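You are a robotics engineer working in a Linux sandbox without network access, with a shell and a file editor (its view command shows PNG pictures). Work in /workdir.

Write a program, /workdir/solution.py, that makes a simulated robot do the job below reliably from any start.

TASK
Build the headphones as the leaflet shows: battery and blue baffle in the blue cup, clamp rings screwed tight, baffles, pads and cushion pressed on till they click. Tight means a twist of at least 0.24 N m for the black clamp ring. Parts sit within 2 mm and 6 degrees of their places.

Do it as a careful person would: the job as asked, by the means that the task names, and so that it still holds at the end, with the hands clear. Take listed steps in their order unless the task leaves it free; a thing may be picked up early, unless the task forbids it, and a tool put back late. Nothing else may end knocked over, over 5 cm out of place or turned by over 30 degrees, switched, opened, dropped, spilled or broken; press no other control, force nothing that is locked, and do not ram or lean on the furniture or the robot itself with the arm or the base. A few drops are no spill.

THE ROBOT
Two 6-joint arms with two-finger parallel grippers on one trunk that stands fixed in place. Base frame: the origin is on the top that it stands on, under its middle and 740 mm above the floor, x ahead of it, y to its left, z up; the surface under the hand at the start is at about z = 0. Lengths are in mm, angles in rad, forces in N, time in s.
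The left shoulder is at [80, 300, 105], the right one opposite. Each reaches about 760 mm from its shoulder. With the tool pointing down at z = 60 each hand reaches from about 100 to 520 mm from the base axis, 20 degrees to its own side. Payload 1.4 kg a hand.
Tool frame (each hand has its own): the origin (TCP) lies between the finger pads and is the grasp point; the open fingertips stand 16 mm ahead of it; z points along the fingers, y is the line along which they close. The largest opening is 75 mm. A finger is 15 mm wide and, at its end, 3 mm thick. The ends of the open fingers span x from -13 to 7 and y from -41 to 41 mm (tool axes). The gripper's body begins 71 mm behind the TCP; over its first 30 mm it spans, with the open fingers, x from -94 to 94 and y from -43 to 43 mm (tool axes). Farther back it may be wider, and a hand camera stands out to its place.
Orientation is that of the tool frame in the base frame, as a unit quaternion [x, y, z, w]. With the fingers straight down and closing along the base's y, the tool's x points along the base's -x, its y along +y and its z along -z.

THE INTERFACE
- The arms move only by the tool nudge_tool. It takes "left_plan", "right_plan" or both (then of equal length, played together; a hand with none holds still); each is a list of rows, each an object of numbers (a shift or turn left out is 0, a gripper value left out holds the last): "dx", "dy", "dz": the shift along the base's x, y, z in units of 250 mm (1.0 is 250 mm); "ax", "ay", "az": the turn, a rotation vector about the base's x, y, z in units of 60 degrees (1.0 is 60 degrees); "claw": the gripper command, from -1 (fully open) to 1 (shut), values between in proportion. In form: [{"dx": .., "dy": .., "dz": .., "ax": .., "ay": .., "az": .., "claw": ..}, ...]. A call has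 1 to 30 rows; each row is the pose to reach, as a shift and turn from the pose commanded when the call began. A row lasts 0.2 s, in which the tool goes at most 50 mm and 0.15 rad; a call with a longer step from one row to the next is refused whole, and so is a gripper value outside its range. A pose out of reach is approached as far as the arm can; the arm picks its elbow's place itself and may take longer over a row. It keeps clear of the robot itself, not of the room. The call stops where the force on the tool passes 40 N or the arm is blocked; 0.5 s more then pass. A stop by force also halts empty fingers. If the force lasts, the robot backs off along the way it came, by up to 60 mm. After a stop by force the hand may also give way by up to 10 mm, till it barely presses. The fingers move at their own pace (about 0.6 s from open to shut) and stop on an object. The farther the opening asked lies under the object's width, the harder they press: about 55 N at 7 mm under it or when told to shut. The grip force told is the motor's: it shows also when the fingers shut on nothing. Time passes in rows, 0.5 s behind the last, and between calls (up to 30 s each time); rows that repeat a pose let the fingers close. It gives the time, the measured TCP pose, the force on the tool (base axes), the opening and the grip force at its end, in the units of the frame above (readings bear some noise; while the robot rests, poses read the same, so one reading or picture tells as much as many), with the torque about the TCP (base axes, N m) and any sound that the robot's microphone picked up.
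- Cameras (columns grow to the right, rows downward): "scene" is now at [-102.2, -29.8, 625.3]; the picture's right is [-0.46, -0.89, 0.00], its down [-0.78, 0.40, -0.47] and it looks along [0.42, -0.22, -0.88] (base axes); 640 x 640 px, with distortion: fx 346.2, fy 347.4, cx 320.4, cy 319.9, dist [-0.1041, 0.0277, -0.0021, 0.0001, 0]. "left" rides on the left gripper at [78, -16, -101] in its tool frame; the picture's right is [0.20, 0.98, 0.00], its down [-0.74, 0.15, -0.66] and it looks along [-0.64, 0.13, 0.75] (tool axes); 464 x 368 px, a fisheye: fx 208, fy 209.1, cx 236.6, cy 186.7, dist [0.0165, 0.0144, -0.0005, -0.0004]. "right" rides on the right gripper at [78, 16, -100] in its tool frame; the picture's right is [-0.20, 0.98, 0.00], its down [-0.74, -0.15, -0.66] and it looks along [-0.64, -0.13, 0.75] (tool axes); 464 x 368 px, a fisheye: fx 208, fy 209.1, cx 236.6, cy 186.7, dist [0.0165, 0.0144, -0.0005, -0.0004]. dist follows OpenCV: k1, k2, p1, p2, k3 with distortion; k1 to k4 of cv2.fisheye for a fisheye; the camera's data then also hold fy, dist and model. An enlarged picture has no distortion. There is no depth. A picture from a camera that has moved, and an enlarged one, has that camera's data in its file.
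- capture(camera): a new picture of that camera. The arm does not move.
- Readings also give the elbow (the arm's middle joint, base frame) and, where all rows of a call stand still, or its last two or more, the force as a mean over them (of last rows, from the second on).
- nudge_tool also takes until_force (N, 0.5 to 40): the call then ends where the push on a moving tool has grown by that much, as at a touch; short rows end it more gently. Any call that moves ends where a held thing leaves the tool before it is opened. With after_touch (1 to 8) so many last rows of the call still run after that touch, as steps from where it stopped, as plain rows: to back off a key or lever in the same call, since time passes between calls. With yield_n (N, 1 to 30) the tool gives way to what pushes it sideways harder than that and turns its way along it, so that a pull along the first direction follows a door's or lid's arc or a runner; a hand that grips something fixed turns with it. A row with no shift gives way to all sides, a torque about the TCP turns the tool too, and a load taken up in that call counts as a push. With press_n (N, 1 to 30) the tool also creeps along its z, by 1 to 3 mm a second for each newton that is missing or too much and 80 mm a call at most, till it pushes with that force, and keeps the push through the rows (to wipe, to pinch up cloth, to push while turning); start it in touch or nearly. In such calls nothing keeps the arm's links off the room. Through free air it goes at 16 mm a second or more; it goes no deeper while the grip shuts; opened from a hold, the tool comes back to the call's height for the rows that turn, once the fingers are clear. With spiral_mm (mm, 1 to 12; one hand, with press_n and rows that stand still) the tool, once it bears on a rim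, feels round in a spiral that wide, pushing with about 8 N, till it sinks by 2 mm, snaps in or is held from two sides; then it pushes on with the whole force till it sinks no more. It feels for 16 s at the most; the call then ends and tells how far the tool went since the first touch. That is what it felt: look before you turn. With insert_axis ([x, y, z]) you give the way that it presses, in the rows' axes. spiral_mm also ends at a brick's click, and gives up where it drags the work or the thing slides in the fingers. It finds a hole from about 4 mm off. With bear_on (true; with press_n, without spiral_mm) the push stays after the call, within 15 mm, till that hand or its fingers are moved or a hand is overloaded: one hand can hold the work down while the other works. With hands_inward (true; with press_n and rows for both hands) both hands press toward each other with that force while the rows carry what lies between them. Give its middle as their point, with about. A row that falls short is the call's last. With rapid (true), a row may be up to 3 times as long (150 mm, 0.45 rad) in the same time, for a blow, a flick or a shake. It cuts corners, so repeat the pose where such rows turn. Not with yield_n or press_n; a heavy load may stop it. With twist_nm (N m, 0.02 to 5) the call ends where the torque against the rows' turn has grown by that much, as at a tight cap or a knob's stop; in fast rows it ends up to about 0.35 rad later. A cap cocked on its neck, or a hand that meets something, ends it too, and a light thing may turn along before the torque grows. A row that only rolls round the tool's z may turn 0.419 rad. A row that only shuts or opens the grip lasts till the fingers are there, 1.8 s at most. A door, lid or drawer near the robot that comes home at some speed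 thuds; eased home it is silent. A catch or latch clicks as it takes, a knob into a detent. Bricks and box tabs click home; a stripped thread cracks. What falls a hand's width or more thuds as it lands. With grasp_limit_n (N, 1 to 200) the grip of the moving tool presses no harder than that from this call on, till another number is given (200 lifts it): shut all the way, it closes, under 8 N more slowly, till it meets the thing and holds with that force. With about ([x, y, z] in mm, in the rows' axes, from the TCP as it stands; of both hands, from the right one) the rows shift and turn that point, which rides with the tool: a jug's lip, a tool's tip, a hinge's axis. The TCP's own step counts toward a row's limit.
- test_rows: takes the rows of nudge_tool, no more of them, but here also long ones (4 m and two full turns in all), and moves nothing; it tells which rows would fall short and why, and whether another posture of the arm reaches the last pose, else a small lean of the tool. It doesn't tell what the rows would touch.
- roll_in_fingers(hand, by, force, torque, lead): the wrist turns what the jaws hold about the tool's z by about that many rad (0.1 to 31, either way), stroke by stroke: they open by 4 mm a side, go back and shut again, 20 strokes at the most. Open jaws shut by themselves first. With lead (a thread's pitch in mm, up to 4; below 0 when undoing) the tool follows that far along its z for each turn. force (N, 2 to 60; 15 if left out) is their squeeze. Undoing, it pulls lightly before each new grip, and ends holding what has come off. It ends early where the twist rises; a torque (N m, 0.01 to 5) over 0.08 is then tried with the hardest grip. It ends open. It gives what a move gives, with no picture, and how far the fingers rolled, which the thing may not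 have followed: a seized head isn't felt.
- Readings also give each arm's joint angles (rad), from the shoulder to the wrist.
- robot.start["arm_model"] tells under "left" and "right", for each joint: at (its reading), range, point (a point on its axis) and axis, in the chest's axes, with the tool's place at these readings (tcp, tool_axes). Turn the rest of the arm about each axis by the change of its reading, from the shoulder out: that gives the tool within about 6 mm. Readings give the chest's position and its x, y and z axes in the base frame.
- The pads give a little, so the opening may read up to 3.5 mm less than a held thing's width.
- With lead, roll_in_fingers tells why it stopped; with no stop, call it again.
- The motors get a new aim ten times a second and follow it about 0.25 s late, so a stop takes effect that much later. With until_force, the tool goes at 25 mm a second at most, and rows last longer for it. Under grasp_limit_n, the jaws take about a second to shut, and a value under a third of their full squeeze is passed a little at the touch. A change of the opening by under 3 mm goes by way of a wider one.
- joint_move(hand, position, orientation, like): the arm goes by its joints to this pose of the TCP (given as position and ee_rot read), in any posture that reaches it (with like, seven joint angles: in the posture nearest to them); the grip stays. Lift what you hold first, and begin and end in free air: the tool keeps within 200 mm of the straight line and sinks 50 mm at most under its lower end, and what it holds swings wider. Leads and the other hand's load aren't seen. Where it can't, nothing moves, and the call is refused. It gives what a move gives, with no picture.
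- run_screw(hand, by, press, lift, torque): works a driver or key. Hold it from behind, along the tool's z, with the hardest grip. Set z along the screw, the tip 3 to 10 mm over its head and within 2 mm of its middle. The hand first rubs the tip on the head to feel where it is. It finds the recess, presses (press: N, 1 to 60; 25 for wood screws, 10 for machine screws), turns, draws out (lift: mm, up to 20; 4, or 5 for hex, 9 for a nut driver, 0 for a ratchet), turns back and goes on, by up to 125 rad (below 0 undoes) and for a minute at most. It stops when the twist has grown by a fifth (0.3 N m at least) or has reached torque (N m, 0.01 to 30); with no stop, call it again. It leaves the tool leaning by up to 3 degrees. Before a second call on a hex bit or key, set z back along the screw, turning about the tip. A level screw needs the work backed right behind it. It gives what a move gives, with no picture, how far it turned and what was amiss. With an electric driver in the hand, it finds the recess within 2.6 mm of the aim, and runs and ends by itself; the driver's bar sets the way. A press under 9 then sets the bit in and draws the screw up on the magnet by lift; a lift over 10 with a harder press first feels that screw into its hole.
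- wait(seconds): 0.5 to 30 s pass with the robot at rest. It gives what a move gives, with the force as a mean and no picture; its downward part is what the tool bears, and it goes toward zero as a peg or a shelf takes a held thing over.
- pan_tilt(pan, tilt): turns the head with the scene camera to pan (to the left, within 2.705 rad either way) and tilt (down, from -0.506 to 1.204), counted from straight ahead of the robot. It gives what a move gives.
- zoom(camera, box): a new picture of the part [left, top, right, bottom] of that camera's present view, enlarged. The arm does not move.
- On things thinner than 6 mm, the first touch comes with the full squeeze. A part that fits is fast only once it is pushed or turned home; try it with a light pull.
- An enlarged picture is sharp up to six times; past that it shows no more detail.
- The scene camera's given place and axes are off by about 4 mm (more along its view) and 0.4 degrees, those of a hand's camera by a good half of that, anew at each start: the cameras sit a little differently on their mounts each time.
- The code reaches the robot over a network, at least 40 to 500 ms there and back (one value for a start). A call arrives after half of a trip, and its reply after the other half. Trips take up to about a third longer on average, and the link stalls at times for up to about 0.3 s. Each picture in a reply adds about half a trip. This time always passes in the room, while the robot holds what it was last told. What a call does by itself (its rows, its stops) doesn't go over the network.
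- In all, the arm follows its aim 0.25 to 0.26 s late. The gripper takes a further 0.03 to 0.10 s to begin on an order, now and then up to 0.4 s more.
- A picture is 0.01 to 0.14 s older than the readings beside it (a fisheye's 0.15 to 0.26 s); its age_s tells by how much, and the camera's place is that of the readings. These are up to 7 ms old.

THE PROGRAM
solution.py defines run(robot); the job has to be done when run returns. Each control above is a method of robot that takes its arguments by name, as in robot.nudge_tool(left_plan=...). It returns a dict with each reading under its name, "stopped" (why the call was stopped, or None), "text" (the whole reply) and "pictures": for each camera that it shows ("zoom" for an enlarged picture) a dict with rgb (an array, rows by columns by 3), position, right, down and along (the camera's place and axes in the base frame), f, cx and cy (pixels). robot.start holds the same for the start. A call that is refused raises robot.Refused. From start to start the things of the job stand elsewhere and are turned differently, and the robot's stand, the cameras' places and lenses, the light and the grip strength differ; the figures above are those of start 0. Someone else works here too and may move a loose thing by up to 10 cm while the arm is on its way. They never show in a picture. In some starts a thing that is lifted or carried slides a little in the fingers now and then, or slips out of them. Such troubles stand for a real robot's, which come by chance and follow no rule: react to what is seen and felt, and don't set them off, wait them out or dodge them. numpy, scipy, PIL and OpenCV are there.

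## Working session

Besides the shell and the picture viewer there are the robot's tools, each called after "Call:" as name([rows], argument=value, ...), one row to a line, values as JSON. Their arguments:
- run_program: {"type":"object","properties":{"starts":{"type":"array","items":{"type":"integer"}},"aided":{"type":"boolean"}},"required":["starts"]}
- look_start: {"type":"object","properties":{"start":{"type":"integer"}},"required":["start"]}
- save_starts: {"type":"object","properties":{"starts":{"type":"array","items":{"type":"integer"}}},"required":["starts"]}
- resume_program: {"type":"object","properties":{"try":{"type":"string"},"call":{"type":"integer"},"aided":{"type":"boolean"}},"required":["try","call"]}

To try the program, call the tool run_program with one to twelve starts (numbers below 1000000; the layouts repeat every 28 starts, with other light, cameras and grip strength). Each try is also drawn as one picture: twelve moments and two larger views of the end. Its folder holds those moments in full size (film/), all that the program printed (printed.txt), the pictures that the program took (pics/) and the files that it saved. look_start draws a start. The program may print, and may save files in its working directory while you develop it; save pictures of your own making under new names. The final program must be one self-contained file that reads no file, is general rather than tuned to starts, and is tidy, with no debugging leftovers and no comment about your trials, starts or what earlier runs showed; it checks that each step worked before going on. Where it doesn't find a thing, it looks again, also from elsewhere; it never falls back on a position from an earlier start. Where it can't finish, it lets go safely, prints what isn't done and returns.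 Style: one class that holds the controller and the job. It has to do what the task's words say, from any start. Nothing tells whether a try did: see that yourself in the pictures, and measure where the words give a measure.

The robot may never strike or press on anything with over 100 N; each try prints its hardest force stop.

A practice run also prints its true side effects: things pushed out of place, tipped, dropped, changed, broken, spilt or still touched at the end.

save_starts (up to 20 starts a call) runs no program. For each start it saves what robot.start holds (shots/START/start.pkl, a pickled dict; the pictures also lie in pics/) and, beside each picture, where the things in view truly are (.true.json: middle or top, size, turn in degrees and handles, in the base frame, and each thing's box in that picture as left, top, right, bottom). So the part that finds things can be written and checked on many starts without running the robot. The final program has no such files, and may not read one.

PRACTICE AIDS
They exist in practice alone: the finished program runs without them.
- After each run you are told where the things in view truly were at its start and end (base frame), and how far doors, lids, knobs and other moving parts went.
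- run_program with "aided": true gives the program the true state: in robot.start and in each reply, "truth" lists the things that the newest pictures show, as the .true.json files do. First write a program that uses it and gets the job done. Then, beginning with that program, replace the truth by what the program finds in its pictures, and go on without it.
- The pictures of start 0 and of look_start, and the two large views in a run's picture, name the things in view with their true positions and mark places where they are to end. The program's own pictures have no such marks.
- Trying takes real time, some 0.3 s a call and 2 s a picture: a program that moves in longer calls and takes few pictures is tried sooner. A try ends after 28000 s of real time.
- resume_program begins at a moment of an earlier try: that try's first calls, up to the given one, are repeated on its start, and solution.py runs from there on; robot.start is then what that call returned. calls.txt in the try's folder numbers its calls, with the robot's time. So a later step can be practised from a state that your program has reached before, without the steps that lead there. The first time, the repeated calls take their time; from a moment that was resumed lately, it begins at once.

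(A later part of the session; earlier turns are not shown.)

Call:
run_program(starts=[237,242,224,226,227,228,230,231,247,249,250,251])

```text
start 237: the program crashed; ended at 4 s after 5 calls; force stops 0; side effects: none; picture: runs/050_start237/film.png
truly, at the start (base frame, mm): pouch battery middle [228.0, 215.0, 17.0], turned -86.0 degrees; radio module middle [140.0, 129.0, 5.0], turned -147.0 degrees; felt disc middle [419.0, 453.0, 16.0], turned 153.0 degrees; steel grille middle [308.0, 353.0, 19.0], turned -90.0 degrees; felt disc middle [276.0, -128.0, 16.0], turned 148.0 degrees; gold driver middle [168.0, 32.0, 8.0], turned -15.0 degrees; steel grille middle [308.0, -223.0, 19.0], turned -90.0 degrees; blue baffle middle [318.0, 253.0, 18.0], turned -90.0 degrees; black clamp ring middle [158.0, 208.0, 8.0], turned 53.0 degrees; brown ear pad middle [434.0, 255.0, 27.0], turned -90.0 degrees; red baffle middle [596.0, -258.0, 6.0], turned -63.0 degrees; black clamp ring middle [174.0, -131.0, 15.0], turned 45.0 degrees; brown ear pad middle [434.0, -125.0, 27.0], turned -90.0 degrees; headband cushion middle [441.0, -294.0, 28.0], turned -100.0 degrees; headphone frame middle [358.0, 65.0, 28.0], turned -90.0 degrees; grey work board middle [350.0, 65.0, 16.0], turned -90.0 degrees
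truly, at the end (base frame, mm): pouch battery middle [228.0, 215.0, 17.0], turned -86.0 degrees; radio module middle [140.0, 129.0, 5.0], turned -147.0 degrees; felt disc middle [419.0, 453.0, 16.0], turned 153.0 degrees; steel grille middle [308.0, 353.0, 19.0], turned -90.0 degrees; felt disc middle [276.0, -128.0, 16.0], turned 148.0 degrees; gold driver middle [168.0, 32.0, 8.0], turned -15.0 degrees; steel grille middle [308.0, -223.0, 19.0], turned -90.0 degrees; blue baffle middle [318.0, 253.0, 18.0], turned -90.0 degrees; black clamp ring middle [158.0, 208.0, 8.0], turned 53.0 degrees; brown ear pad middle [434.0, 255.0, 27.0], turned -90.0 degrees; red baffle middle [596.0, -258.0, 6.0], turned -63.0 degrees; black clamp ring middle [174.0, -131.0, 15.0], turned 45.0 degrees; brown ear pad middle [434.0, -125.0, 27.0], turned -90.0 degrees; headband cushion middle [441.0, -294.0, 28.0], turned -100.0 degrees; headphone frame middle [358.0, 65.0, 28.0], turned -90.0 degrees; grey work board middle [350.0, 65.0, 16.0], turned -90.0 degrees
Traceback (most recent call last):
  File "solution.py", line 1811, in run
    HeadphoneBuilder(robot).build()
    ~~~~~~~~~~~~~~~~~~~~~~~~~~~~~^^
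  File "solution.py", line 1797, in build
    self.attempt(self.prepare)
    ~~~~~~~~~~~~^^^^^^^^^^^^^^
  File "solution.py", line 1761, in attempt
    return action(*arguments)
  File "solution.py", line 1771, in prepare
    self.find_frame()
    ~~~~~~~~~~~~~~~^^
  File "solution.py", line 1406, in find_frame
    board, score = self.fit_frame(view, guesses)
                   ~~~~~~~~~~~~~~^^^^^^^^^^^^^^^
  File "solution.py", line 1383, in fit_frame
    found = locate(view, Record(model=frame_shape(BARE), symmetry=1), guesses, 25, (15, 15, 8, .01, .01, .08))
  File "solution.py", line 581, in locate
    slipped = [fit(view, kind.model, best.pose @ slip, prior, (7, 5, 3, 2, 1.5)) for slip in kind.slips]
                                                                                             ^^^^^^^^^^
AttributeError: 'types.SimpleNamespace' object has no attribute 'slips'

start 242: the program crashed; ended at 3 s after 5 calls; force stops 0; side effects: none; picture: runs/050_start242/film.png
truly, at the start (base frame, mm): pouch battery middle [228.0, -85.0, 17.0], turned -86.0 degrees; radio module middle [116.0, -111.0, 5.0], turned 56.0 degrees; felt disc middle [178.0, -229.0, 12.0], turned -105.0 degrees; gold driver middle [276.0, 149.0, 20.0], turned 146.0 degrees; steel grille middle [308.0, 53.0, 19.0], turned -90.0 degrees; felt disc middle [436.0, -515.0, 16.0], turned 24.0 degrees; gold driver middle [134.0, -491.0, 8.0], turned 161.0 degrees; steel grille middle [308.0, -523.0, 19.0], turned -90.0 degrees; blue baffle middle [138.0, -9.0, 6.0], turned 54.0 degrees; black clamp ring middle [360.0, 147.0, 20.0], turned 139.0 degrees; brown ear pad middle [434.0, -45.0, 27.0], turned -90.0 degrees; red baffle middle [238.0, -634.0, 18.0],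 turned 163.0 degrees; black clamp ring middle [437.0, -607.0, 20.0], turned 82.0 degrees; brown ear pad middle [427.0, -412.0, 27.0], turned -1.0 degrees; headband cushion middle [499.0, -598.0, 28.0], turned 94.0 degrees; headphone frame middle [358.0, -235.0, 28.0], turned -90.0 degrees
truly, at the end (base frame, mm): pouch battery middle [228.0, -85.0, 17.0], turned -86.0 degrees; radio module middle [116.0, -111.0, 5.0], turned 56.0 degrees; felt disc middle [178.0, -229.0, 12.0], turned -105.0 degrees; gold driver middle [276.0, 149.0, 20.0], turned 146.0 degrees; steel grille middle [308.0, 53.0, 19.0], turned -90.0 degrees; felt disc middle [436.0, -515.0, 16.0], turned 24.0 degrees; gold driver middle [134.0, -491.0, 8.0], turned 161.0 degrees; steel grille middle [308.0, -523.0, 19.0], turned -90.0 degrees; blue baffle middle [138.0, -9.0, 6.0], turned 54.0 degrees; black clamp ring middle [360.0, 147.0, 20.0], turned 139.0 degrees; brown ear pad middle [434.0, -45.0, 27.0], turned -90.0 degrees; red baffle middle [238.0, -634.0, 18.0], turned 163.0 degrees; black clamp ring middle [437.0, -607.0, 20.0], turned 82.0 degrees; brown ear pad middle [427.0, -412.0, 27.0], turned -1.0 degrees; headband cushion middle [499.0, -598.0, 28.0], turned 94.0 degrees; headphone frame middle [358.0, -235.0, 28.0], turned -90.0 degrees
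Traceback (most recent call last):
  File "solution.py", line 1811, in run
    HeadphoneBuilder(robot).build()
    ~~~~~~~~~~~~~~~~~~~~~~~~~~~~~^^
  File "solution.py", line 1797, in build
    self.attempt(self.prepare)
    ~~~~~~~~~~~~^^^^^^^^^^^^^^
  File "solution.py", line 1761, in attempt
    return action(*arguments)
  File "solution.py", line 1771, in prepare
    self.find_frame()
    ~~~~~~~~~~~~~~~^^
  File "solution.py", line 1406, in find_frame
    board, score = self.fit_frame(view, guesses)
                   ~~~~~~~~~~~~~~^^^^^^^^^^^^^^^
  File "solution.py", line 1383, in fit_frame
    found = locate(view, Record(model=frame_shape(BARE), symmetry=1), guesses, 25, (15, 15, 8, .01, .01, .08))
  File "solution.py", line 581, in locate
    slipped = [fit(view, kind.model, best.pose @ slip, prior, (7, 5, 3, 2, 1.5)) for slip in kind.slips]
                                                                                             ^^^^^^^^^^
AttributeError: 'types.SimpleNamespace' object has no attribute 'slips'

start 224: the program crashed; ended at 3 s after 5 calls; force stops 0; side effects: none; picture: runs/050_start224/film.png
truly, at the start (base frame, mm): pouch battery middle [228.0, -85.0, 17.0], turned -86.0 degrees; radio module middle [116.0, -478.0, 5.0], turned -71.0 degrees; felt disc middle [360.0, 124.0, 16.0], turned 75.0 degrees; gold driver middle [178.0, 72.0, 13.0], turned -75.0 degrees; steel grille middle [308.0, 53.0, 19.0], turned -90.0 degrees; felt disc middle [483.0, -510.0, 16.0], turned 173.0 degrees; gold driver middle [179.0, -602.0, 13.0], turned 138.0 degrees; steel grille middle [308.0, -523.0, 19.0], turned -90.0 degrees; blue baffle middle [318.0, -47.0, 18.0], turned -90.0 degrees; black clamp ring middle [442.0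, 74.0, 20.0], turned -153.0 degrees; brown ear pad middle [434.0, -45.0, 27.0], turned -90.0 degrees; red baffle middle [186.0, -273.0, 17.0], turned 89.0 degrees; black clamp ring middle [401.0, -574.0, 20.0], turned 81.0 degrees; brown ear pad middle [434.0, -425.0, 27.0], turned -90.0 degrees; headband cushion middle [304.0, -621.0, 28.0], turned -147.0 degrees; headphone frame middle [358.0, -235.0, 28.0], turned -90.0 degrees
truly, at the end (base frame, mm): pouch battery middle [228.0, -85.0, 17.0], turned -86.0 degrees; radio module middle [116.0, -478.0, 5.0], turned -71.0 degrees; felt disc middle [360.0, 124.0, 16.0], turned 75.0 degrees; gold driver middle [178.0, 72.0, 13.0], turned -75.0 degrees; steel grille middle [308.0, 53.0, 19.0], turned -90.0 degrees; felt disc middle [483.0, -510.0, 16.0], turned 173.0 degrees; gold driver middle [179.0, -602.0, 13.0], turned 138.0 degrees; steel grille middle [308.0, -523.0, 19.0], turned -90.0 degrees; blue baffle middle [318.0, -47.0, 18.0], turned -90.0 degrees; black clamp ring middle [442.0, 74.0, 20.0], turned -153.0 degrees; brown ear pad middle [434.0, -45.0, 27.0], turned -90.0 degrees; red baffle middle [186.0, -273.0, 17.0], turned 89.0 degrees; black clamp ring middle [401.0, -574.0, 20.0], turned 81.0 degrees; brown ear pad middle [434.0, -425.0, 27.0], turned -90.0 degrees; headband cushion middle [304.0, -621.0, 28.0], turned -147.0 degrees; headphone frame middle [358.0, -235.0, 28.0], turned -90.0 degrees
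Traceback (most recent call last):
  File "solution.py", line 1811, in run
    HeadphoneBuilder(robot).build()
    ~~~~~~~~~~~~~~~~~~~~~~~~~~~~~^^
  File "solution.py", line 1797, in build
    self.attempt(self.prepare)
    ~~~~~~~~~~~~^^^^^^^^^^^^^^
  File "solution.py", line 1761, in attempt
    return action(*arguments)
  File "solution.py", line 1771, in prepare
    self.find_frame()
    ~~~~~~~~~~~~~~~^^
  File "solution.py", line 1406, in find_frame
    board, score = self.fit_frame(view, guesses)
                   ~~~~~~~~~~~~~~^^^^^^^^^^^^^^^
  File "solution.py", line 1383, in fit_frame
    found = locate(view, Record(model=frame_shape(BARE), symmetry=1), guesses, 25, (15, 15, 8, .01, .01, .08))
  File "solution.py", line 581, in locate
    slipped = [fit(view, kind.model, best.pose @ slip, prior, (7, 5, 3, 2, 1.5)) for slip in kind.slips]
                                                                                             ^^^^^^^^^^
AttributeError: 'types.SimpleNamespace' object has no attribute 'slips'

start 226: the program crashed; ended at 4 s after 5 calls; force stops 0; side effects: none; picture: runs/050_start226/film.png
truly, at the start (base frame, mm): pouch battery middle [228.0, 215.0, 17.0], turned -86.0 degrees; radio module middle [376.0, -297.0, 17.0], turned 75.0 degrees; felt disc middle [159.0, 228.0, 4.0], turned 141.0 degrees; gold driver middle [321.0, 276.0, 20.0], turned -94.0 degrees; steel grille middle [308.0, 353.0, 19.0], turned -90.0 degrees; felt disc middle [59.0, -142.0, 4.0], turned -51.0 degrees; gold driver middle [454.0, -211.0, 20.0], turned -102.0 degrees; steel grille middle [308.0, -223.0, 19.0], turned -90.0 degrees; blue baffle middle [171.0, 39.0, 14.0], turned -140.0 degrees; black clamp ring middle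 [429.0, 387.0, 20.0], turned -70.0 degrees; brown ear pad middle [424.0, 269.0, 27.0], turned 31.0 degrees; red baffle middle [234.0, -137.0, 18.0], turned -11.0 degrees; black clamp ring middle [537.0, -204.0, 14.0], turned -144.0 degrees; brown ear pad middle [481.0, -348.0, 23.0], turned -147.0 degrees; headband cushion middle [332.0, -354.0, 20.0], turned -128.0 degrees; headphone frame middle [358.0, 65.0, 28.0], turned -90.0 degrees
truly, at the end (base frame, mm): pouch battery middle [228.0, 215.0, 17.0], turned -86.0 degrees; radio module middle [376.0, -297.0, 17.0], turned 75.0 degrees; felt disc middle [159.0, 228.0, 4.0], turned 141.0 degrees; gold driver middle [321.0, 276.0, 20.0], turned -94.0 degrees; steel grille middle [308.0, 353.0, 19.0], turned -90.0 degrees; felt disc middle [59.0, -142.0, 4.0], turned -51.0 degrees; gold driver middle [454.0, -211.0, 20.0], turned -102.0 degrees; steel grille middle [308.0, -223.0, 19.0], turned -90.0 degrees; blue baffle middle [171.0, 39.0, 14.0], turned -140.0 degrees; black clamp ring middle [429.0, 387.0, 20.0], turned -70.0 degrees; brown ear pad middle [424.0, 269.0, 27.0], turned 31.0 degrees; red baffle middle [234.0, -137.0, 18.0], turned -11.0 degrees; black clamp ring middle [537.0, -204.0, 14.0], turned -144.0 degrees; brown ear pad middle [481.0, -348.0, 23.0], turned -147.0 degrees; headband cushion middle [332.0, -354.0, 20.0], turned -128.0 degrees; headphone frame middle [358.0, 65.0, 28.0], turned -90.0 degrees
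Traceback (most recent call last):
  File "solution.py", line 1811, in run
    HeadphoneBuilder(robot).build()
    ~~~~~~~~~~~~~~~~~~~~~~~~~~~~~^^
  File "solution.py", line 1797, in build
    self.attempt(self.prepare)
    ~~~~~~~~~~~~^^^^^^^^^^^^^^
  File "solution.py", line 1761, in attempt
    return action(*arguments)
  File "solution.py", line 1771, in prepare
    self.find_frame()
    ~~~~~~~~~~~~~~~^^
  File "solution.py", line 1406, in find_frame
    board, score = self.fit_frame(view, guesses)
                   ~~~~~~~~~~~~~~^^^^^^^^^^^^^^^
  File "solution.py", line 1383, in fit_frame
    found = locate(view, Record(model=frame_shape(BARE), symmetry=1), guesses, 25, (15, 15, 8, .01, .01, .08))
  File "solution.py", line 581, in locate
    slipped = [fit(view, kind.model, best.pose @ slip, prior, (7, 5, 3, 2, 1.5)) for slip in kind.slips]
                                                                                             ^^^^^^^^^^
AttributeError: 'types.SimpleNamespace' object has no attribute 'slips'

start 227: the program crashed; ended at 4 s after 5 calls; force stops 0; side effects: none; picture: runs/050_start227/film.png
truly, at the start (base frame, mm): pouch battery middle [228.0, 15.0, 17.0], turned -86.0 degrees; radio module middle [134.0, -433.0, 5.0], turned -144.0 degrees; felt disc middle [130.0, 10.0, 4.0], turned -33.0 degrees; gold driver middle [267.0, 260.0, 20.0], turned 119.0 degrees; steel grille middle [308.0, 153.0, 19.0], turned -90.0 degrees; felt disc middle [151.0, -280.0, 4.0], turned -17.0 degrees; gold driver middle [415.0, -437.0, 20.0], turned 141.0 degrees; steel grille middle [308.0, -423.0, 19.0], turned -90.0 degrees; blue baffle middle [318.0, 53.0, 18.0], turned -90.0 degrees; black clamp ring middle [471.0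, 190.0, 20.0], turned 77.0 degrees; brown ear pad middle [434.0, 55.0, 27.0], turned -90.0 degrees; red baffle middle [299.0, -329.0, 18.0], turned 162.0 degrees; black clamp ring middle [517.0, -503.0, 17.0], turned 119.0 degrees; brown ear pad middle [434.0, -325.0, 27.0], turned -90.0 degrees; headband cushion middle [382.0, -540.0, 27.0], turned -90.0 degrees; headphone frame middle [358.0, -135.0, 28.0], turned -90.0 degrees
truly, at the end (base frame, mm): pouch battery middle [228.0, 15.0, 17.0], turned -86.0 degrees; radio module middle [134.0, -433.0, 5.0], turned -144.0 degrees; felt disc middle [130.0, 10.0, 4.0], turned -33.0 degrees; gold driver middle [267.0, 260.0, 20.0], turned 119.0 degrees; steel grille middle [308.0, 153.0, 19.0], turned -90.0 degrees; felt disc middle [151.0, -280.0, 4.0], turned -17.0 degrees; gold driver middle [415.0, -437.0, 20.0], turned 141.0 degrees; steel grille middle [308.0, -423.0, 19.0], turned -90.0 degrees; blue baffle middle [318.0, 53.0, 18.0], turned -90.0 degrees; black clamp ring middle [471.0, 190.0, 20.0], turned 77.0 degrees; brown ear pad middle [434.0, 55.0, 27.0], turned -90.0 degrees; red baffle middle [299.0, -329.0, 18.0], turned 162.0 degrees; black clamp ring middle [517.0, -503.0, 17.0], turned 119.0 degrees; brown ear pad middle [434.0, -325.0, 27.0], turned -90.0 degrees; headband cushion middle [382.0, -540.0, 27.0], turned -90.0 degrees; headphone frame middle [358.0, -135.0, 28.0], turned -90.0 degrees
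Traceback (most recent call last):
  File "solution.py", line 1811, in run
    HeadphoneBuilder(robot).build()
    ~~~~~~~~~~~~~~~~~~~~~~~~~~~~~^^
  File "solution.py", line 1797, in build
    self.attempt(self.prepare)
    ~~~~~~~~~~~~^^^^^^^^^^^^^^
  File "solution.py", line 1761, in attempt
    return action(*arguments)
  File "solution.py", line 1771, in prepare
    self.find_frame()
    ~~~~~~~~~~~~~~~^^
  File "solution.py", line 1406, in find_frame
    board, score = self.fit_frame(view, guesses)
                   ~~~~~~~~~~~~~~^^^^^^^^^^^^^^^
  File "solution.py", line 1383, in fit_frame
    found = locate(view, Record(model=frame_shape(BARE), symmetry=1), guesses, 25, (15, 15, 8, .01, .01, .08))
  File "solution.py", line 581, in locate
    slipped = [fit(view, kind.model, best.pose @ slip, prior, (7, 5, 3, 2, 1.5)) for slip in kind.slips]
                                                                                             ^^^^^^^^^^
AttributeError: 'types.SimpleNamespace' object has no attribute 'slips'

start 228: the program crashed; ended at 3 s after 5 calls; force stops 0; side effects: none; picture: runs/050_start228/film.png
truly, at the start (base frame, mm): pouch battery middle [228.0, 215.0, 17.0], turned -86.0 degrees; radio module middle [140.0, -44.0, 5.0], turned -41.0 degrees; felt disc middle [215.0, 294.0, 16.0], turned 149.0 degrees; gold driver middle [361.0, 441.0, 20.0], turned -140.0 degrees; steel grille middle [308.0, 353.0, 19.0], turned -90.0 degrees; felt disc middle [127.0, -162.0, 4.0], turned 55.0 degrees; gold driver middle [422.0, -326.0, 20.0], turned 92.0 degrees; steel grille middle [308.0, -223.0, 19.0], turned -90.0 degrees; blue baffle middle [169.0, 112.0, 13.0], turned 61.0 degrees; black clamp ring middle [297.0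, 280.0, 20.0], turned -76.0 degrees; brown ear pad middle [487.0, 382.0, 27.0], turned 172.0 degrees; red baffle middle [318.0, -123.0, 18.0], turned -90.0 degrees; black clamp ring middle [265.0, -320.0, 20.0], turned 73.0 degrees; brown ear pad middle [434.0, -125.0, 27.0], turned -90.0 degrees; headband cushion middle [495.0, -256.0, 28.0], turned -92.0 degrees; headphone frame middle [358.0, 65.0, 28.0], turned -90.0 degrees
truly, at the end (base frame, mm): pouch battery middle [228.0, 215.0, 17.0], turned -86.0 degrees; radio module middle [140.0, -44.0, 5.0], turned -41.0 degrees; felt disc middle [215.0, 294.0, 16.0], turned 149.0 degrees; gold driver middle [361.0, 441.0, 20.0], turned -140.0 degrees; steel grille middle [308.0, 353.0, 19.0], turned -90.0 degrees; felt disc middle [127.0, -162.0, 4.0], turned 55.0 degrees; gold driver middle [422.0, -326.0, 20.0], turned 92.0 degrees; steel grille middle [308.0, -223.0, 19.0], turned -90.0 degrees; blue baffle middle [169.0, 112.0, 13.0], turned 61.0 degrees; black clamp ring middle [297.0, 280.0, 20.0], turned -76.0 degrees; brown ear pad middle [487.0, 382.0, 27.0], turned 172.0 degrees; red baffle middle [318.0, -123.0, 18.0], turned -90.0 degrees; black clamp ring middle [265.0, -320.0, 20.0], turned 73.0 degrees; brown ear pad middle [434.0, -125.0, 27.0], turned -90.0 degrees; headband cushion middle [495.0, -256.0, 28.0], turned -92.0 degrees; headphone frame middle [358.0, 65.0, 28.0], turned -90.0 degrees
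Traceback (most recent call last):
  File "solution.py", line 1811, in run
    HeadphoneBuilder(robot).build()
    ~~~~~~~~~~~~~~~~~~~~~~~~~~~~~^^
  File "solution.py", line 1797, in build
    self.attempt(self.prepare)
    ~~~~~~~~~~~~^^^^^^^^^^^^^^
  File "solution.py", line 1761, in attempt
    return action(*arguments)
  File "solution.py", line 1771, in prepare
    self.find_frame()
    ~~~~~~~~~~~~~~~^^
  File "solution.py", line 1406, in find_frame
    board, score = self.fit_frame(view, guesses)
                   ~~~~~~~~~~~~~~^^^^^^^^^^^^^^^
  File "solution.py", line 1383, in fit_frame
    found = locate(view, Record(model=frame_shape(BARE), symmetry=1), guesses, 25, (15, 15, 8, .01, .01, .08))
  File "solution.py", line 581, in locate
    slipped = [fit(view, kind.model, best.pose @ slip, prior, (7, 5, 3, 2, 1.5)) for slip in kind.slips]
                                                                                             ^^^^^^^^^^
AttributeError: 'types.SimpleNamespace' object has no attribute 'slips'

start 230: the program crashed; ended at 3 s after 5 calls; force stops 0; side effects: none; picture: runs/050_start230/film.png
truly, at the start (base frame, mm): pouch battery middle [228.0, 165.0, 17.0], turned -86.0 degrees; radio module middle [176.0, -54.0, 11.0], turned -64.0 degrees; felt disc middle [330.0, 411.0, 16.0], turned 176.0 degrees; gold driver middle [402.0, 412.0, 20.0], turned 145.0 degrees; steel grille middle [308.0, 303.0, 19.0], turned -90.0 degrees; felt disc middle [129.0, -219.0, 4.0], turned -125.0 degrees; gold driver middle [226.0, -375.0, 20.0], turned 118.0 degrees; steel grille middle [308.0, -273.0, 19.0], turned -90.0 degrees; blue baffle middle [318.0, 203.0, 18.0], turned -90.0 degrees; black clamp ring middle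 [140.0, 164.0, 8.0], turned 132.0 degrees; brown ear pad middle [434.0, 205.0, 27.0], turned -90.0 degrees; red baffle middle [255.0, -165.0, 18.0], turned -109.0 degrees; black clamp ring middle [309.0, -388.0, 19.0], turned -153.0 degrees; brown ear pad middle [434.0, -175.0, 27.0], turned -90.0 degrees; headband cushion middle [459.0, -368.0, 28.0], turned 39.0 degrees; headphone frame middle [358.0, 15.0, 28.0], turned -90.0 degrees
truly, at the end (base frame, mm): pouch battery middle [228.0, 165.0, 17.0], turned -86.0 degrees; radio module middle [176.0, -54.0, 11.0], turned -64.0 degrees; felt disc middle [330.0, 411.0, 16.0], turned 176.0 degrees; gold driver middle [402.0, 412.0, 20.0], turned 145.0 degrees; steel grille middle [308.0, 303.0, 19.0], turned -90.0 degrees; felt disc middle [129.0, -219.0, 4.0], turned -125.0 degrees; gold driver middle [226.0, -375.0, 20.0], turned 118.0 degrees; steel grille middle [308.0, -273.0, 19.0], turned -90.0 degrees; blue baffle middle [318.0, 203.0, 18.0], turned -90.0 degrees; black clamp ring middle [140.0, 164.0, 8.0], turned 132.0 degrees; brown ear pad middle [434.0, 205.0, 27.0], turned -90.0 degrees; red baffle middle [255.0, -165.0, 18.0], turned -109.0 degrees; black clamp ring middle [309.0, -388.0, 19.0], turned -153.0 degrees; brown ear pad middle [434.0, -175.0, 27.0], turned -90.0 degrees; headband cushion middle [459.0, -368.0, 28.0], turned 39.0 degrees; headphone frame middle [358.0, 15.0, 28.0], turned -90.0 degrees
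Traceback (most recent call last):
  File "solution.py", line 1811, in run
    HeadphoneBuilder(robot).build()
    ~~~~~~~~~~~~~~~~~~~~~~~~~~~~~^^
  File "solution.py", line 1797, in build
    self.attempt(self.prepare)
    ~~~~~~~~~~~~^^^^^^^^^^^^^^
  File "solution.py", line 1761, in attempt
    return action(*arguments)
  File "solution.py", line 1771, in prepare
    self.find_frame()
    ~~~~~~~~~~~~~~~^^
  File "solution.py", line 1406, in find_frame
    board, score = self.fit_frame(view, guesses)
                   ~~~~~~~~~~~~~~^^^^^^^^^^^^^^^
  File "solution.py", line 1383, in fit_frame
    found = locate(view, Record(model=frame_shape(BARE), symmetry=1), guesses, 25, (15, 15, 8, .01, .01, .08))
  File "solution.py", line 581, in locate
    slipped = [fit(view, kind.model, best.pose @ slip, prior, (7, 5, 3, 2, 1.5)) for slip in kind.slips]
                                                                                             ^^^^^^^^^^
AttributeError: 'types.SimpleNamespace' object has no attribute 'slips'

start 231: the program crashed; ended at 3 s after 5 calls; force stops 0; side effects: none; picture: runs/050_start231/film.png
truly, at the start (base frame, mm): pouch battery middle [228.0, 115.0, 17.0], turned -86.0 degrees; radio module middle [334.0, -421.0, 17.0], turned -72.0 degrees; felt disc middle [123.0, 166.0, 4.0], turned -49.0 degrees; gold driver middle [249.0, 362.0, 20.0], turned 69.0 degrees; steel grille middle [308.0, 253.0, 19.0], turned -90.0 degrees; felt disc middle [188.0, -417.0, 15.0], turned 141.0 degrees; gold driver middle [554.0, -371.0, 8.0], turned 65.0 degrees; steel grille middle [308.0, -323.0, 19.0], turned -90.0 degrees; blue baffle middle [318.0, 153.0, 18.0], turned -90.0 degrees; black clamp ring middle [182.0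, 19.0, 17.0], turned 37.0 degrees; brown ear pad middle [486.0, 266.0, 27.0], turned 174.0 degrees; red baffle middle [318.0, -223.0, 18.0], turned -90.0 degrees; black clamp ring middle [179.0, -202.0, 16.0], turned 146.0 degrees; brown ear pad middle [434.0, -225.0, 27.0], turned -90.0 degrees; headband cushion middle [450.0, -430.0, 28.0], turned 57.0 degrees; headphone frame middle [358.0, -35.0, 28.0], turned -90.0 degrees
truly, at the end (base frame, mm): pouch battery middle [228.0, 115.0, 17.0], turned -86.0 degrees; radio module middle [334.0, -421.0, 17.0], turned -72.0 degrees; felt disc middle [123.0, 166.0, 4.0], turned -49.0 degrees; gold driver middle [249.0, 362.0, 20.0], turned 69.0 degrees; steel grille middle [308.0, 253.0, 19.0], turned -90.0 degrees; felt disc middle [188.0, -417.0, 15.0], turned 141.0 degrees; gold driver middle [554.0, -371.0, 8.0], turned 65.0 degrees; steel grille middle [308.0, -323.0, 19.0], turned -90.0 degrees; blue baffle middle [318.0, 153.0, 18.0], turned -90.0 degrees; black clamp ring middle [182.0, 19.0, 17.0], turned 37.0 degrees; brown ear pad middle [486.0, 266.0, 27.0], turned 174.0 degrees; red baffle middle [318.0, -223.0, 18.0], turned -90.0 degrees; black clamp ring middle [179.0, -202.0, 16.0], turned 146.0 degrees; brown ear pad middle [434.0, -225.0, 27.0], turned -90.0 degrees; headband cushion middle [450.0, -430.0, 28.0], turned 57.0 degrees; headphone frame middle [358.0, -35.0, 28.0], turned -90.0 degrees
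Traceback (most recent call last):
  File "solution.py", line 1811, in run
    HeadphoneBuilder(robot).build()
    ~~~~~~~~~~~~~~~~~~~~~~~~~~~~~^^
  File "solution.py", line 1797, in build
    self.attempt(self.prepare)
    ~~~~~~~~~~~~^^^^^^^^^^^^^^
  File "solution.py", line 1761, in attempt
    return action(*arguments)
  File "solution.py", line 1771, in prepare
    self.find_frame()
    ~~~~~~~~~~~~~~~^^
  File "solution.py", line 1406, in find_frame
    board, score = self.fit_frame(view, guesses)
                   ~~~~~~~~~~~~~~^^^^^^^^^^^^^^^
  File "solution.py", line 1383, in fit_frame
    found = locate(view, Record(model=frame_shape(BARE), symmetry=1), guesses, 25, (15, 15, 8, .01, .01, .08))
  File "solution.py", line 581, in locate
    slipped = [fit(view, kind.model, best.pose @ slip, prior, (7, 5, 3, 2, 1.5)) for slip in kind.slips]
                                                                                             ^^^^^^^^^^
AttributeError: 'types.SimpleNamespace' object has no attribute 'slips'

start 247: the program crashed; ended at 5 s after 5 calls; force stops 0; side effects: none; picture: runs/050_start247/film.png
truly, at the start (base frame, mm): pouch battery middle [228.0, 115.0, 17.0], turned -86.0 degrees; radio module middle [175.0, -174.0, 11.0], turned -29.0 degrees; felt disc middle [383.0, 324.0, 16.0], turned -176.0 degrees; gold driver middle [162.0, 146.0, 8.0], turned 21.0 degrees; steel grille middle [308.0, 253.0, 19.0], turned -90.0 degrees; felt disc middle [193.0, -380.0, 16.0], turned -56.0 degrees; gold driver middle [202.0, -58.0, 20.0], turned 149.0 degrees; steel grille middle [308.0, -323.0, 19.0], turned -90.0 degrees; blue baffle middle [255.0, 345.0, 18.0], turned 118.0 degrees; black clamp ring middle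 [162.0, 232.0, 8.0], turned 14.0 degrees; brown ear pad middle [434.0, 155.0, 27.0], turned -90.0 degrees; red baffle middle [318.0, -223.0, 18.0], turned -90.0 degrees; black clamp ring middle [345.0, -407.0, 20.0], turned -9.0 degrees; brown ear pad middle [434.0, -225.0, 27.0], turned -90.0 degrees; headband cushion middle [482.0, -420.0, 28.0], turned 144.0 degrees; headphone frame middle [358.0, -35.0, 28.0], turned -90.0 degrees
truly, at the end (base frame, mm): pouch battery middle [228.0, 115.0, 17.0], turned -86.0 degrees; radio module middle [175.0, -174.0, 11.0], turned -29.0 degrees; felt disc middle [383.0, 324.0, 16.0], turned -176.0 degrees; gold driver middle [162.0, 146.0, 8.0], turned 21.0 degrees; steel grille middle [308.0, 253.0, 19.0], turned -90.0 degrees; felt disc middle [193.0, -380.0, 16.0], turned -56.0 degrees; gold driver middle [202.0, -58.0, 20.0], turned 149.0 degrees; steel grille middle [308.0, -323.0, 19.0], turned -90.0 degrees; blue baffle middle [255.0, 345.0, 18.0], turned 118.0 degrees; black clamp ring middle [162.0, 232.0, 8.0], turned 14.0 degrees; brown ear pad middle [434.0, 155.0, 27.0], turned -90.0 degrees; red baffle middle [318.0, -223.0, 18.0], turned -90.0 degrees; black clamp ring middle [345.0, -407.0, 20.0], turned -9.0 degrees; brown ear pad middle [434.0, -225.0, 27.0], turned -90.0 degrees; headband cushion middle [482.0, -420.0, 28.0], turned 144.0 degrees; headphone frame middle [358.0, -35.0, 28.0], turned -90.0 degrees
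Traceback (most recent call last):
  File "solution.py", line 1811, in run
    HeadphoneBuilder(robot).build()
    ~~~~~~~~~~~~~~~~~~~~~~~~~~~~~^^
  File "solution.py", line 1797, in build
    self.attempt(self.prepare)
    ~~~~~~~~~~~~^^^^^^^^^^^^^^
  File "solution.py", line 1761, in attempt
    return action(*arguments)
  File "solution.py", line 1771, in prepare
    self.find_frame()
    ~~~~~~~~~~~~~~~^^
  File "solution.py", line 1406, in find_frame
    board, score = self.fit_frame(view, guesses)
                   ~~~~~~~~~~~~~~^^^^^^^^^^^^^^^
  File "solution.py", line 1383, in fit_frame
    found = locate(view, Record(model=frame_shape(BARE), symmetry=1), guesses, 25, (15, 15, 8, .01, .01, .08))
  File "solution.py", line 581, in locate
    slipped = [fit(view, kind.model, best.pose @ slip, prior, (7, 5, 3, 2, 1.5)) for slip in kind.slips]
                                                                                             ^^^^^^^^^^
AttributeError: 'types.SimpleNamespace' object has no attribute 'slips'

start 249: the program crashed; ended at 4 s after 5 calls; force stops 0; side effects: none; picture: runs/050_start249/film.png
truly, at the start (base frame, mm): pouch battery middle [228.0, 315.0, 17.0], turned -86.0 degrees; radio module middle [143.0, 38.0, 5.0], turned 129.0 degrees; felt disc middle [100.0, 153.0, 4.0], turned -40.0 degrees; gold driver middle [204.0, 518.0, 20.0], turned 28.0 degrees; steel grille middle [308.0, 453.0, 19.0], turned -90.0 degrees; felt disc middle [378.0, -253.0, 10.0], turned -71.0 degrees; gold driver middle [461.0, -151.0, 20.0], turned -109.0 degrees; steel grille middle [308.0, -123.0, 19.0], turned -90.0 degrees; blue baffle middle [318.0, 353.0, 18.0], turned -90.0 degrees; black clamp ring middle [427.0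, 452.0, 20.0], turned 120.0 degrees; brown ear pad middle [434.0, 355.0, 27.0], turned -90.0 degrees; red baffle middle [87.0, -126.0, 6.0], turned 142.0 degrees; black clamp ring middle [249.0, -214.0, 20.0], turned -77.0 degrees; brown ear pad middle [431.0, -9.0, 27.0], turned -91.0 degrees; headband cushion middle [569.0, -123.0, 16.0], turned 11.0 degrees; headphone frame middle [358.0, 165.0, 28.0], turned -90.0 degrees
truly, at the end (base frame, mm): pouch battery middle [228.0, 315.0, 17.0], turned -86.0 degrees; radio module middle [143.0, 38.0, 5.0], turned 129.0 degrees; felt disc middle [100.0, 153.0, 4.0], turned -40.0 degrees; gold driver middle [204.0, 518.0, 20.0], turned 28.0 degrees; steel grille middle [308.0, 453.0, 19.0], turned -90.0 degrees; felt disc middle [378.0, -253.0, 10.0], turned -71.0 degrees; gold driver middle [461.0, -151.0, 20.0], turned -109.0 degrees; steel grille middle [308.0, -123.0, 19.0], turned -90.0 degrees; blue baffle middle [318.0, 353.0, 18.0], turned -90.0 degrees; black clamp ring middle [427.0, 452.0, 20.0], turned 120.0 degrees; brown ear pad middle [434.0, 355.0, 27.0], turned -90.0 degrees; red baffle middle [87.0, -126.0, 6.0], turned 142.0 degrees; black clamp ring middle [249.0, -214.0, 20.0], turned -77.0 degrees; brown ear pad middle [431.0, -9.0, 27.0], turned -91.0 degrees; headband cushion middle [569.0, -123.0, 16.0], turned 11.0 degrees; headphone frame middle [358.0, 165.0, 28.0], turned -90.0 degrees
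Traceback (most recent call last):
  File "solution.py", line 1811, in run
    HeadphoneBuilder(robot).build()
    ~~~~~~~~~~~~~~~~~~~~~~~~~~~~~^^
  File "solution.py", line 1797, in build
    self.attempt(self.prepare)
    ~~~~~~~~~~~~^^^^^^^^^^^^^^
  File "solution.py", line 1761, in attempt
    return action(*arguments)
  File "solution.py", line 1771, in prepare
    self.find_frame()
    ~~~~~~~~~~~~~~~^^
  File "solution.py", line 1406, in find_frame
    board, score = self.fit_frame(view, guesses)
                   ~~~~~~~~~~~~~~^^^^^^^^^^^^^^^
  File "solution.py", line 1383, in fit_frame
    found = locate(view, Record(model=frame_shape(BARE), symmetry=1), guesses, 25, (15, 15, 8, .01, .01, .08))
  File "solution.py", line 581, in locate
    slipped = [fit(view, kind.model, best.pose @ slip, prior, (7, 5, 3, 2, 1.5)) for slip in kind.slips]
                                                                                             ^^^^^^^^^^
AttributeError: 'types.SimpleNamespace' object has no attribute 'slips'

start 250: the program crashed; ended at 4 s after 5 calls; force stops 0; side effects: none; picture: runs/050_start250/film.png
truly, at the start (base frame, mm): pouch battery middle [228.0, 315.0, 17.0], turned -86.0 degrees; radio module middle [234.0, -56.0, 17.0], turned -123.0 degrees; felt disc middle [284.0, 538.0, 16.0], turned 35.0 degrees; gold driver middle [136.0, 442.0, 8.0], turned 49.0 degrees; steel grille middle [308.0, 453.0, 19.0], turned -90.0 degrees; felt disc middle [61.0, -116.0, 4.0], turned -57.0 degrees; gold driver middle [354.0, -228.0, 20.0], turned -65.0 degrees; steel grille middle [308.0, -123.0, 19.0], turned -90.0 degrees; blue baffle middle [308.0, 333.0, 18.0], turned 90.0 degrees; black clamp ring middle [180.0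, 542.0, 16.0], turned -36.0 degrees; brown ear pad middle [435.0, 461.0, 27.0], turned 99.0 degrees; red baffle middle [242.0, -227.0, 18.0], turned -138.0 degrees; black clamp ring middle [165.0, -49.0, 14.0], turned 169.0 degrees; brown ear pad middle [137.0, 47.0, 15.0], turned -7.0 degrees; headband cushion middle [514.0, -245.0, 17.0], turned -128.0 degrees; headphone frame middle [358.0, 165.0, 28.0], turned -90.0 degrees
truly, at the end (base frame, mm): pouch battery middle [228.0, 315.0, 17.0], turned -86.0 degrees; radio module middle [234.0, -56.0, 17.0], turned -123.0 degrees; felt disc middle [284.0, 538.0, 16.0], turned 35.0 degrees; gold driver middle [136.0, 442.0, 8.0], turned 49.0 degrees; steel grille middle [308.0, 453.0, 19.0], turned -90.0 degrees; felt disc middle [61.0, -116.0, 4.0], turned -57.0 degrees; gold driver middle [354.0, -228.0, 20.0], turned -65.0 degrees; steel grille middle [308.0, -123.0, 19.0], turned -90.0 degrees; blue baffle middle [308.0, 333.0, 18.0], turned 90.0 degrees; black clamp ring middle [180.0, 542.0, 16.0], turned -36.0 degrees; brown ear pad middle [435.0, 461.0, 27.0], turned 99.0 degrees; red baffle middle [242.0, -227.0, 18.0], turned -138.0 degrees; black clamp ring middle [165.0, -49.0, 14.0], turned 169.0 degrees; brown ear pad middle [137.0, 47.0, 15.0], turned -7.0 degrees; headband cushion middle [514.0, -245.0, 17.0], turned -128.0 degrees; headphone frame middle [358.0, 165.0, 28.0], turned -90.0 degrees
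Traceback (most recent call last):
  File "solution.py", line 1811, in run
    HeadphoneBuilder(robot).build()
    ~~~~~~~~~~~~~~~~~~~~~~~~~~~~~^^
  File "solution.py", line 1797, in build
    self.attempt(self.prepare)
    ~~~~~~~~~~~~^^^^^^^^^^^^^^
  File "solution.py", line 1761, in attempt
    return action(*arguments)
  File "solution.py", line 1771, in prepare
    self.find_frame()
    ~~~~~~~~~~~~~~~^^
  File "solution.py", line 1406, in find_frame
    board, score = self.fit_frame(view, guesses)
                   ~~~~~~~~~~~~~~^^^^^^^^^^^^^^^
  File "solution.py", line 1383, in fit_frame
    found = locate(view, Record(model=frame_shape(BARE), symmetry=1), guesses, 25, (15, 15, 8, .01, .01, .08))
  File "solution.py", line 581, in locate
    slipped = [fit(view, kind.model, best.pose @ slip, prior, (7, 5, 3, 2, 1.5)) for slip in kind.slips]
                                                                                             ^^^^^^^^^^
AttributeError: 'types.SimpleNamespace' object has no attribute 'slips'

start 251: the program crashed; ended at 4 s after 5 calls; force stops 0; side effects: none; picture: runs/050_start251/film.png
truly, at the start (base frame, mm): pouch battery middle [228.0, 315.0, 17.0], turned -86.0 degrees; radio module middle [284.0, -49.0, 17.0], turned -52.0 degrees; felt disc middle [299.0, 562.0, 16.0], turned 75.0 degrees; gold driver middle [199.0, 213.0, 20.0], turned -138.0 degrees; steel grille middle [308.0, 453.0, 19.0], turned -90.0 degrees; felt disc middle [425.0, -111.0, 16.0], turned -94.0 degrees; gold driver middle [164.0, -187.0, 8.0], turned 100.0 degrees; steel grille middle [308.0, -123.0, 19.0], turned -90.0 degrees; blue baffle middle [318.0, 353.0, 18.0], turned -90.0 degrees; black clamp ring middle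 [419.0, 490.0, 20.0], turned -102.0 degrees; brown ear pad middle [434.0, 355.0, 27.0], turned -90.0 degrees; red baffle middle [97.0, 162.0, 6.0], turned 81.0 degrees; black clamp ring middle [159.0, -60.0, 8.0], turned -60.0 degrees; brown ear pad middle [434.0, -25.0, 27.0], turned -90.0 degrees; headband cushion middle [513.0, -244.0, 18.0], turned 35.0 degrees; headphone frame middle [358.0, 165.0, 28.0], turned -90.0 degrees
truly, at the end (base frame, mm): pouch battery middle [228.0, 315.0, 17.0], turned -86.0 degrees; radio module middle [284.0, -49.0, 17.0], turned -52.0 degrees; felt disc middle [299.0, 562.0, 16.0], turned 75.0 degrees; gold driver middle [199.0, 213.0, 20.0], turned -138.0 degrees; steel grille middle [308.0, 453.0, 19.0], turned -90.0 degrees; felt disc middle [425.0, -111.0, 16.0], turned -94.0 degrees; gold driver middle [164.0, -187.0, 8.0], turned 100.0 degrees; steel grille middle [308.0, -123.0, 19.0], turned -90.0 degrees; blue baffle middle [318.0, 353.0, 18.0], turned -90.0 degrees; black clamp ring middle [419.0, 490.0, 20.0], turned -102.0 degrees; brown ear pad middle [434.0, 355.0, 27.0], turned -90.0 degrees; red baffle middle [97.0, 162.0, 6.0], turned 81.0 degrees; black clamp ring middle [159.0, -60.0, 8.0], turned -60.0 degrees; brown ear pad middle [434.0, -25.0, 27.0], turned -90.0 degrees; headband cushion middle [513.0, -244.0, 18.0], turned 35.0 degrees; headphone frame middle [358.0, 165.0, 28.0], turned -90.0 degrees
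Traceback (most recent call last):
  File "solution.py", line 1811, in run
    HeadphoneBuilder(robot).build()
    ~~~~~~~~~~~~~~~~~~~~~~~~~~~~~^^
  File "solution.py", line 1797, in build
    self.attempt(self.prepare)
    ~~~~~~~~~~~~^^^^^^^^^^^^^^
  File "solution.py", line 1761, in attempt
    return action(*arguments)
  File "solution.py", line 1771, in prepare
    self.find_frame()
    ~~~~~~~~~~~~~~~^^
  File "solution.py", line 1406, in find_frame
    board, score = self.fit_frame(view, guesses)
                   ~~~~~~~~~~~~~~^^^^^^^^^^^^^^^
  File "solution.py", line 1383, in fit_frame
    found = locate(view, Record(model=frame_shape(BARE), symmetry=1), guesses, 25, (15, 15, 8, .01, .01, .08))
  File "solution.py", line 581, in locate
    slipped = [fit(view, kind.model, best.pose @ slip, prior, (7, 5, 3, 2, 1.5)) for slip in kind.slips]
                                                                                             ^^^^^^^^^^
AttributeError: 'types.SimpleNamespace' object has no attribute 'slips'
```

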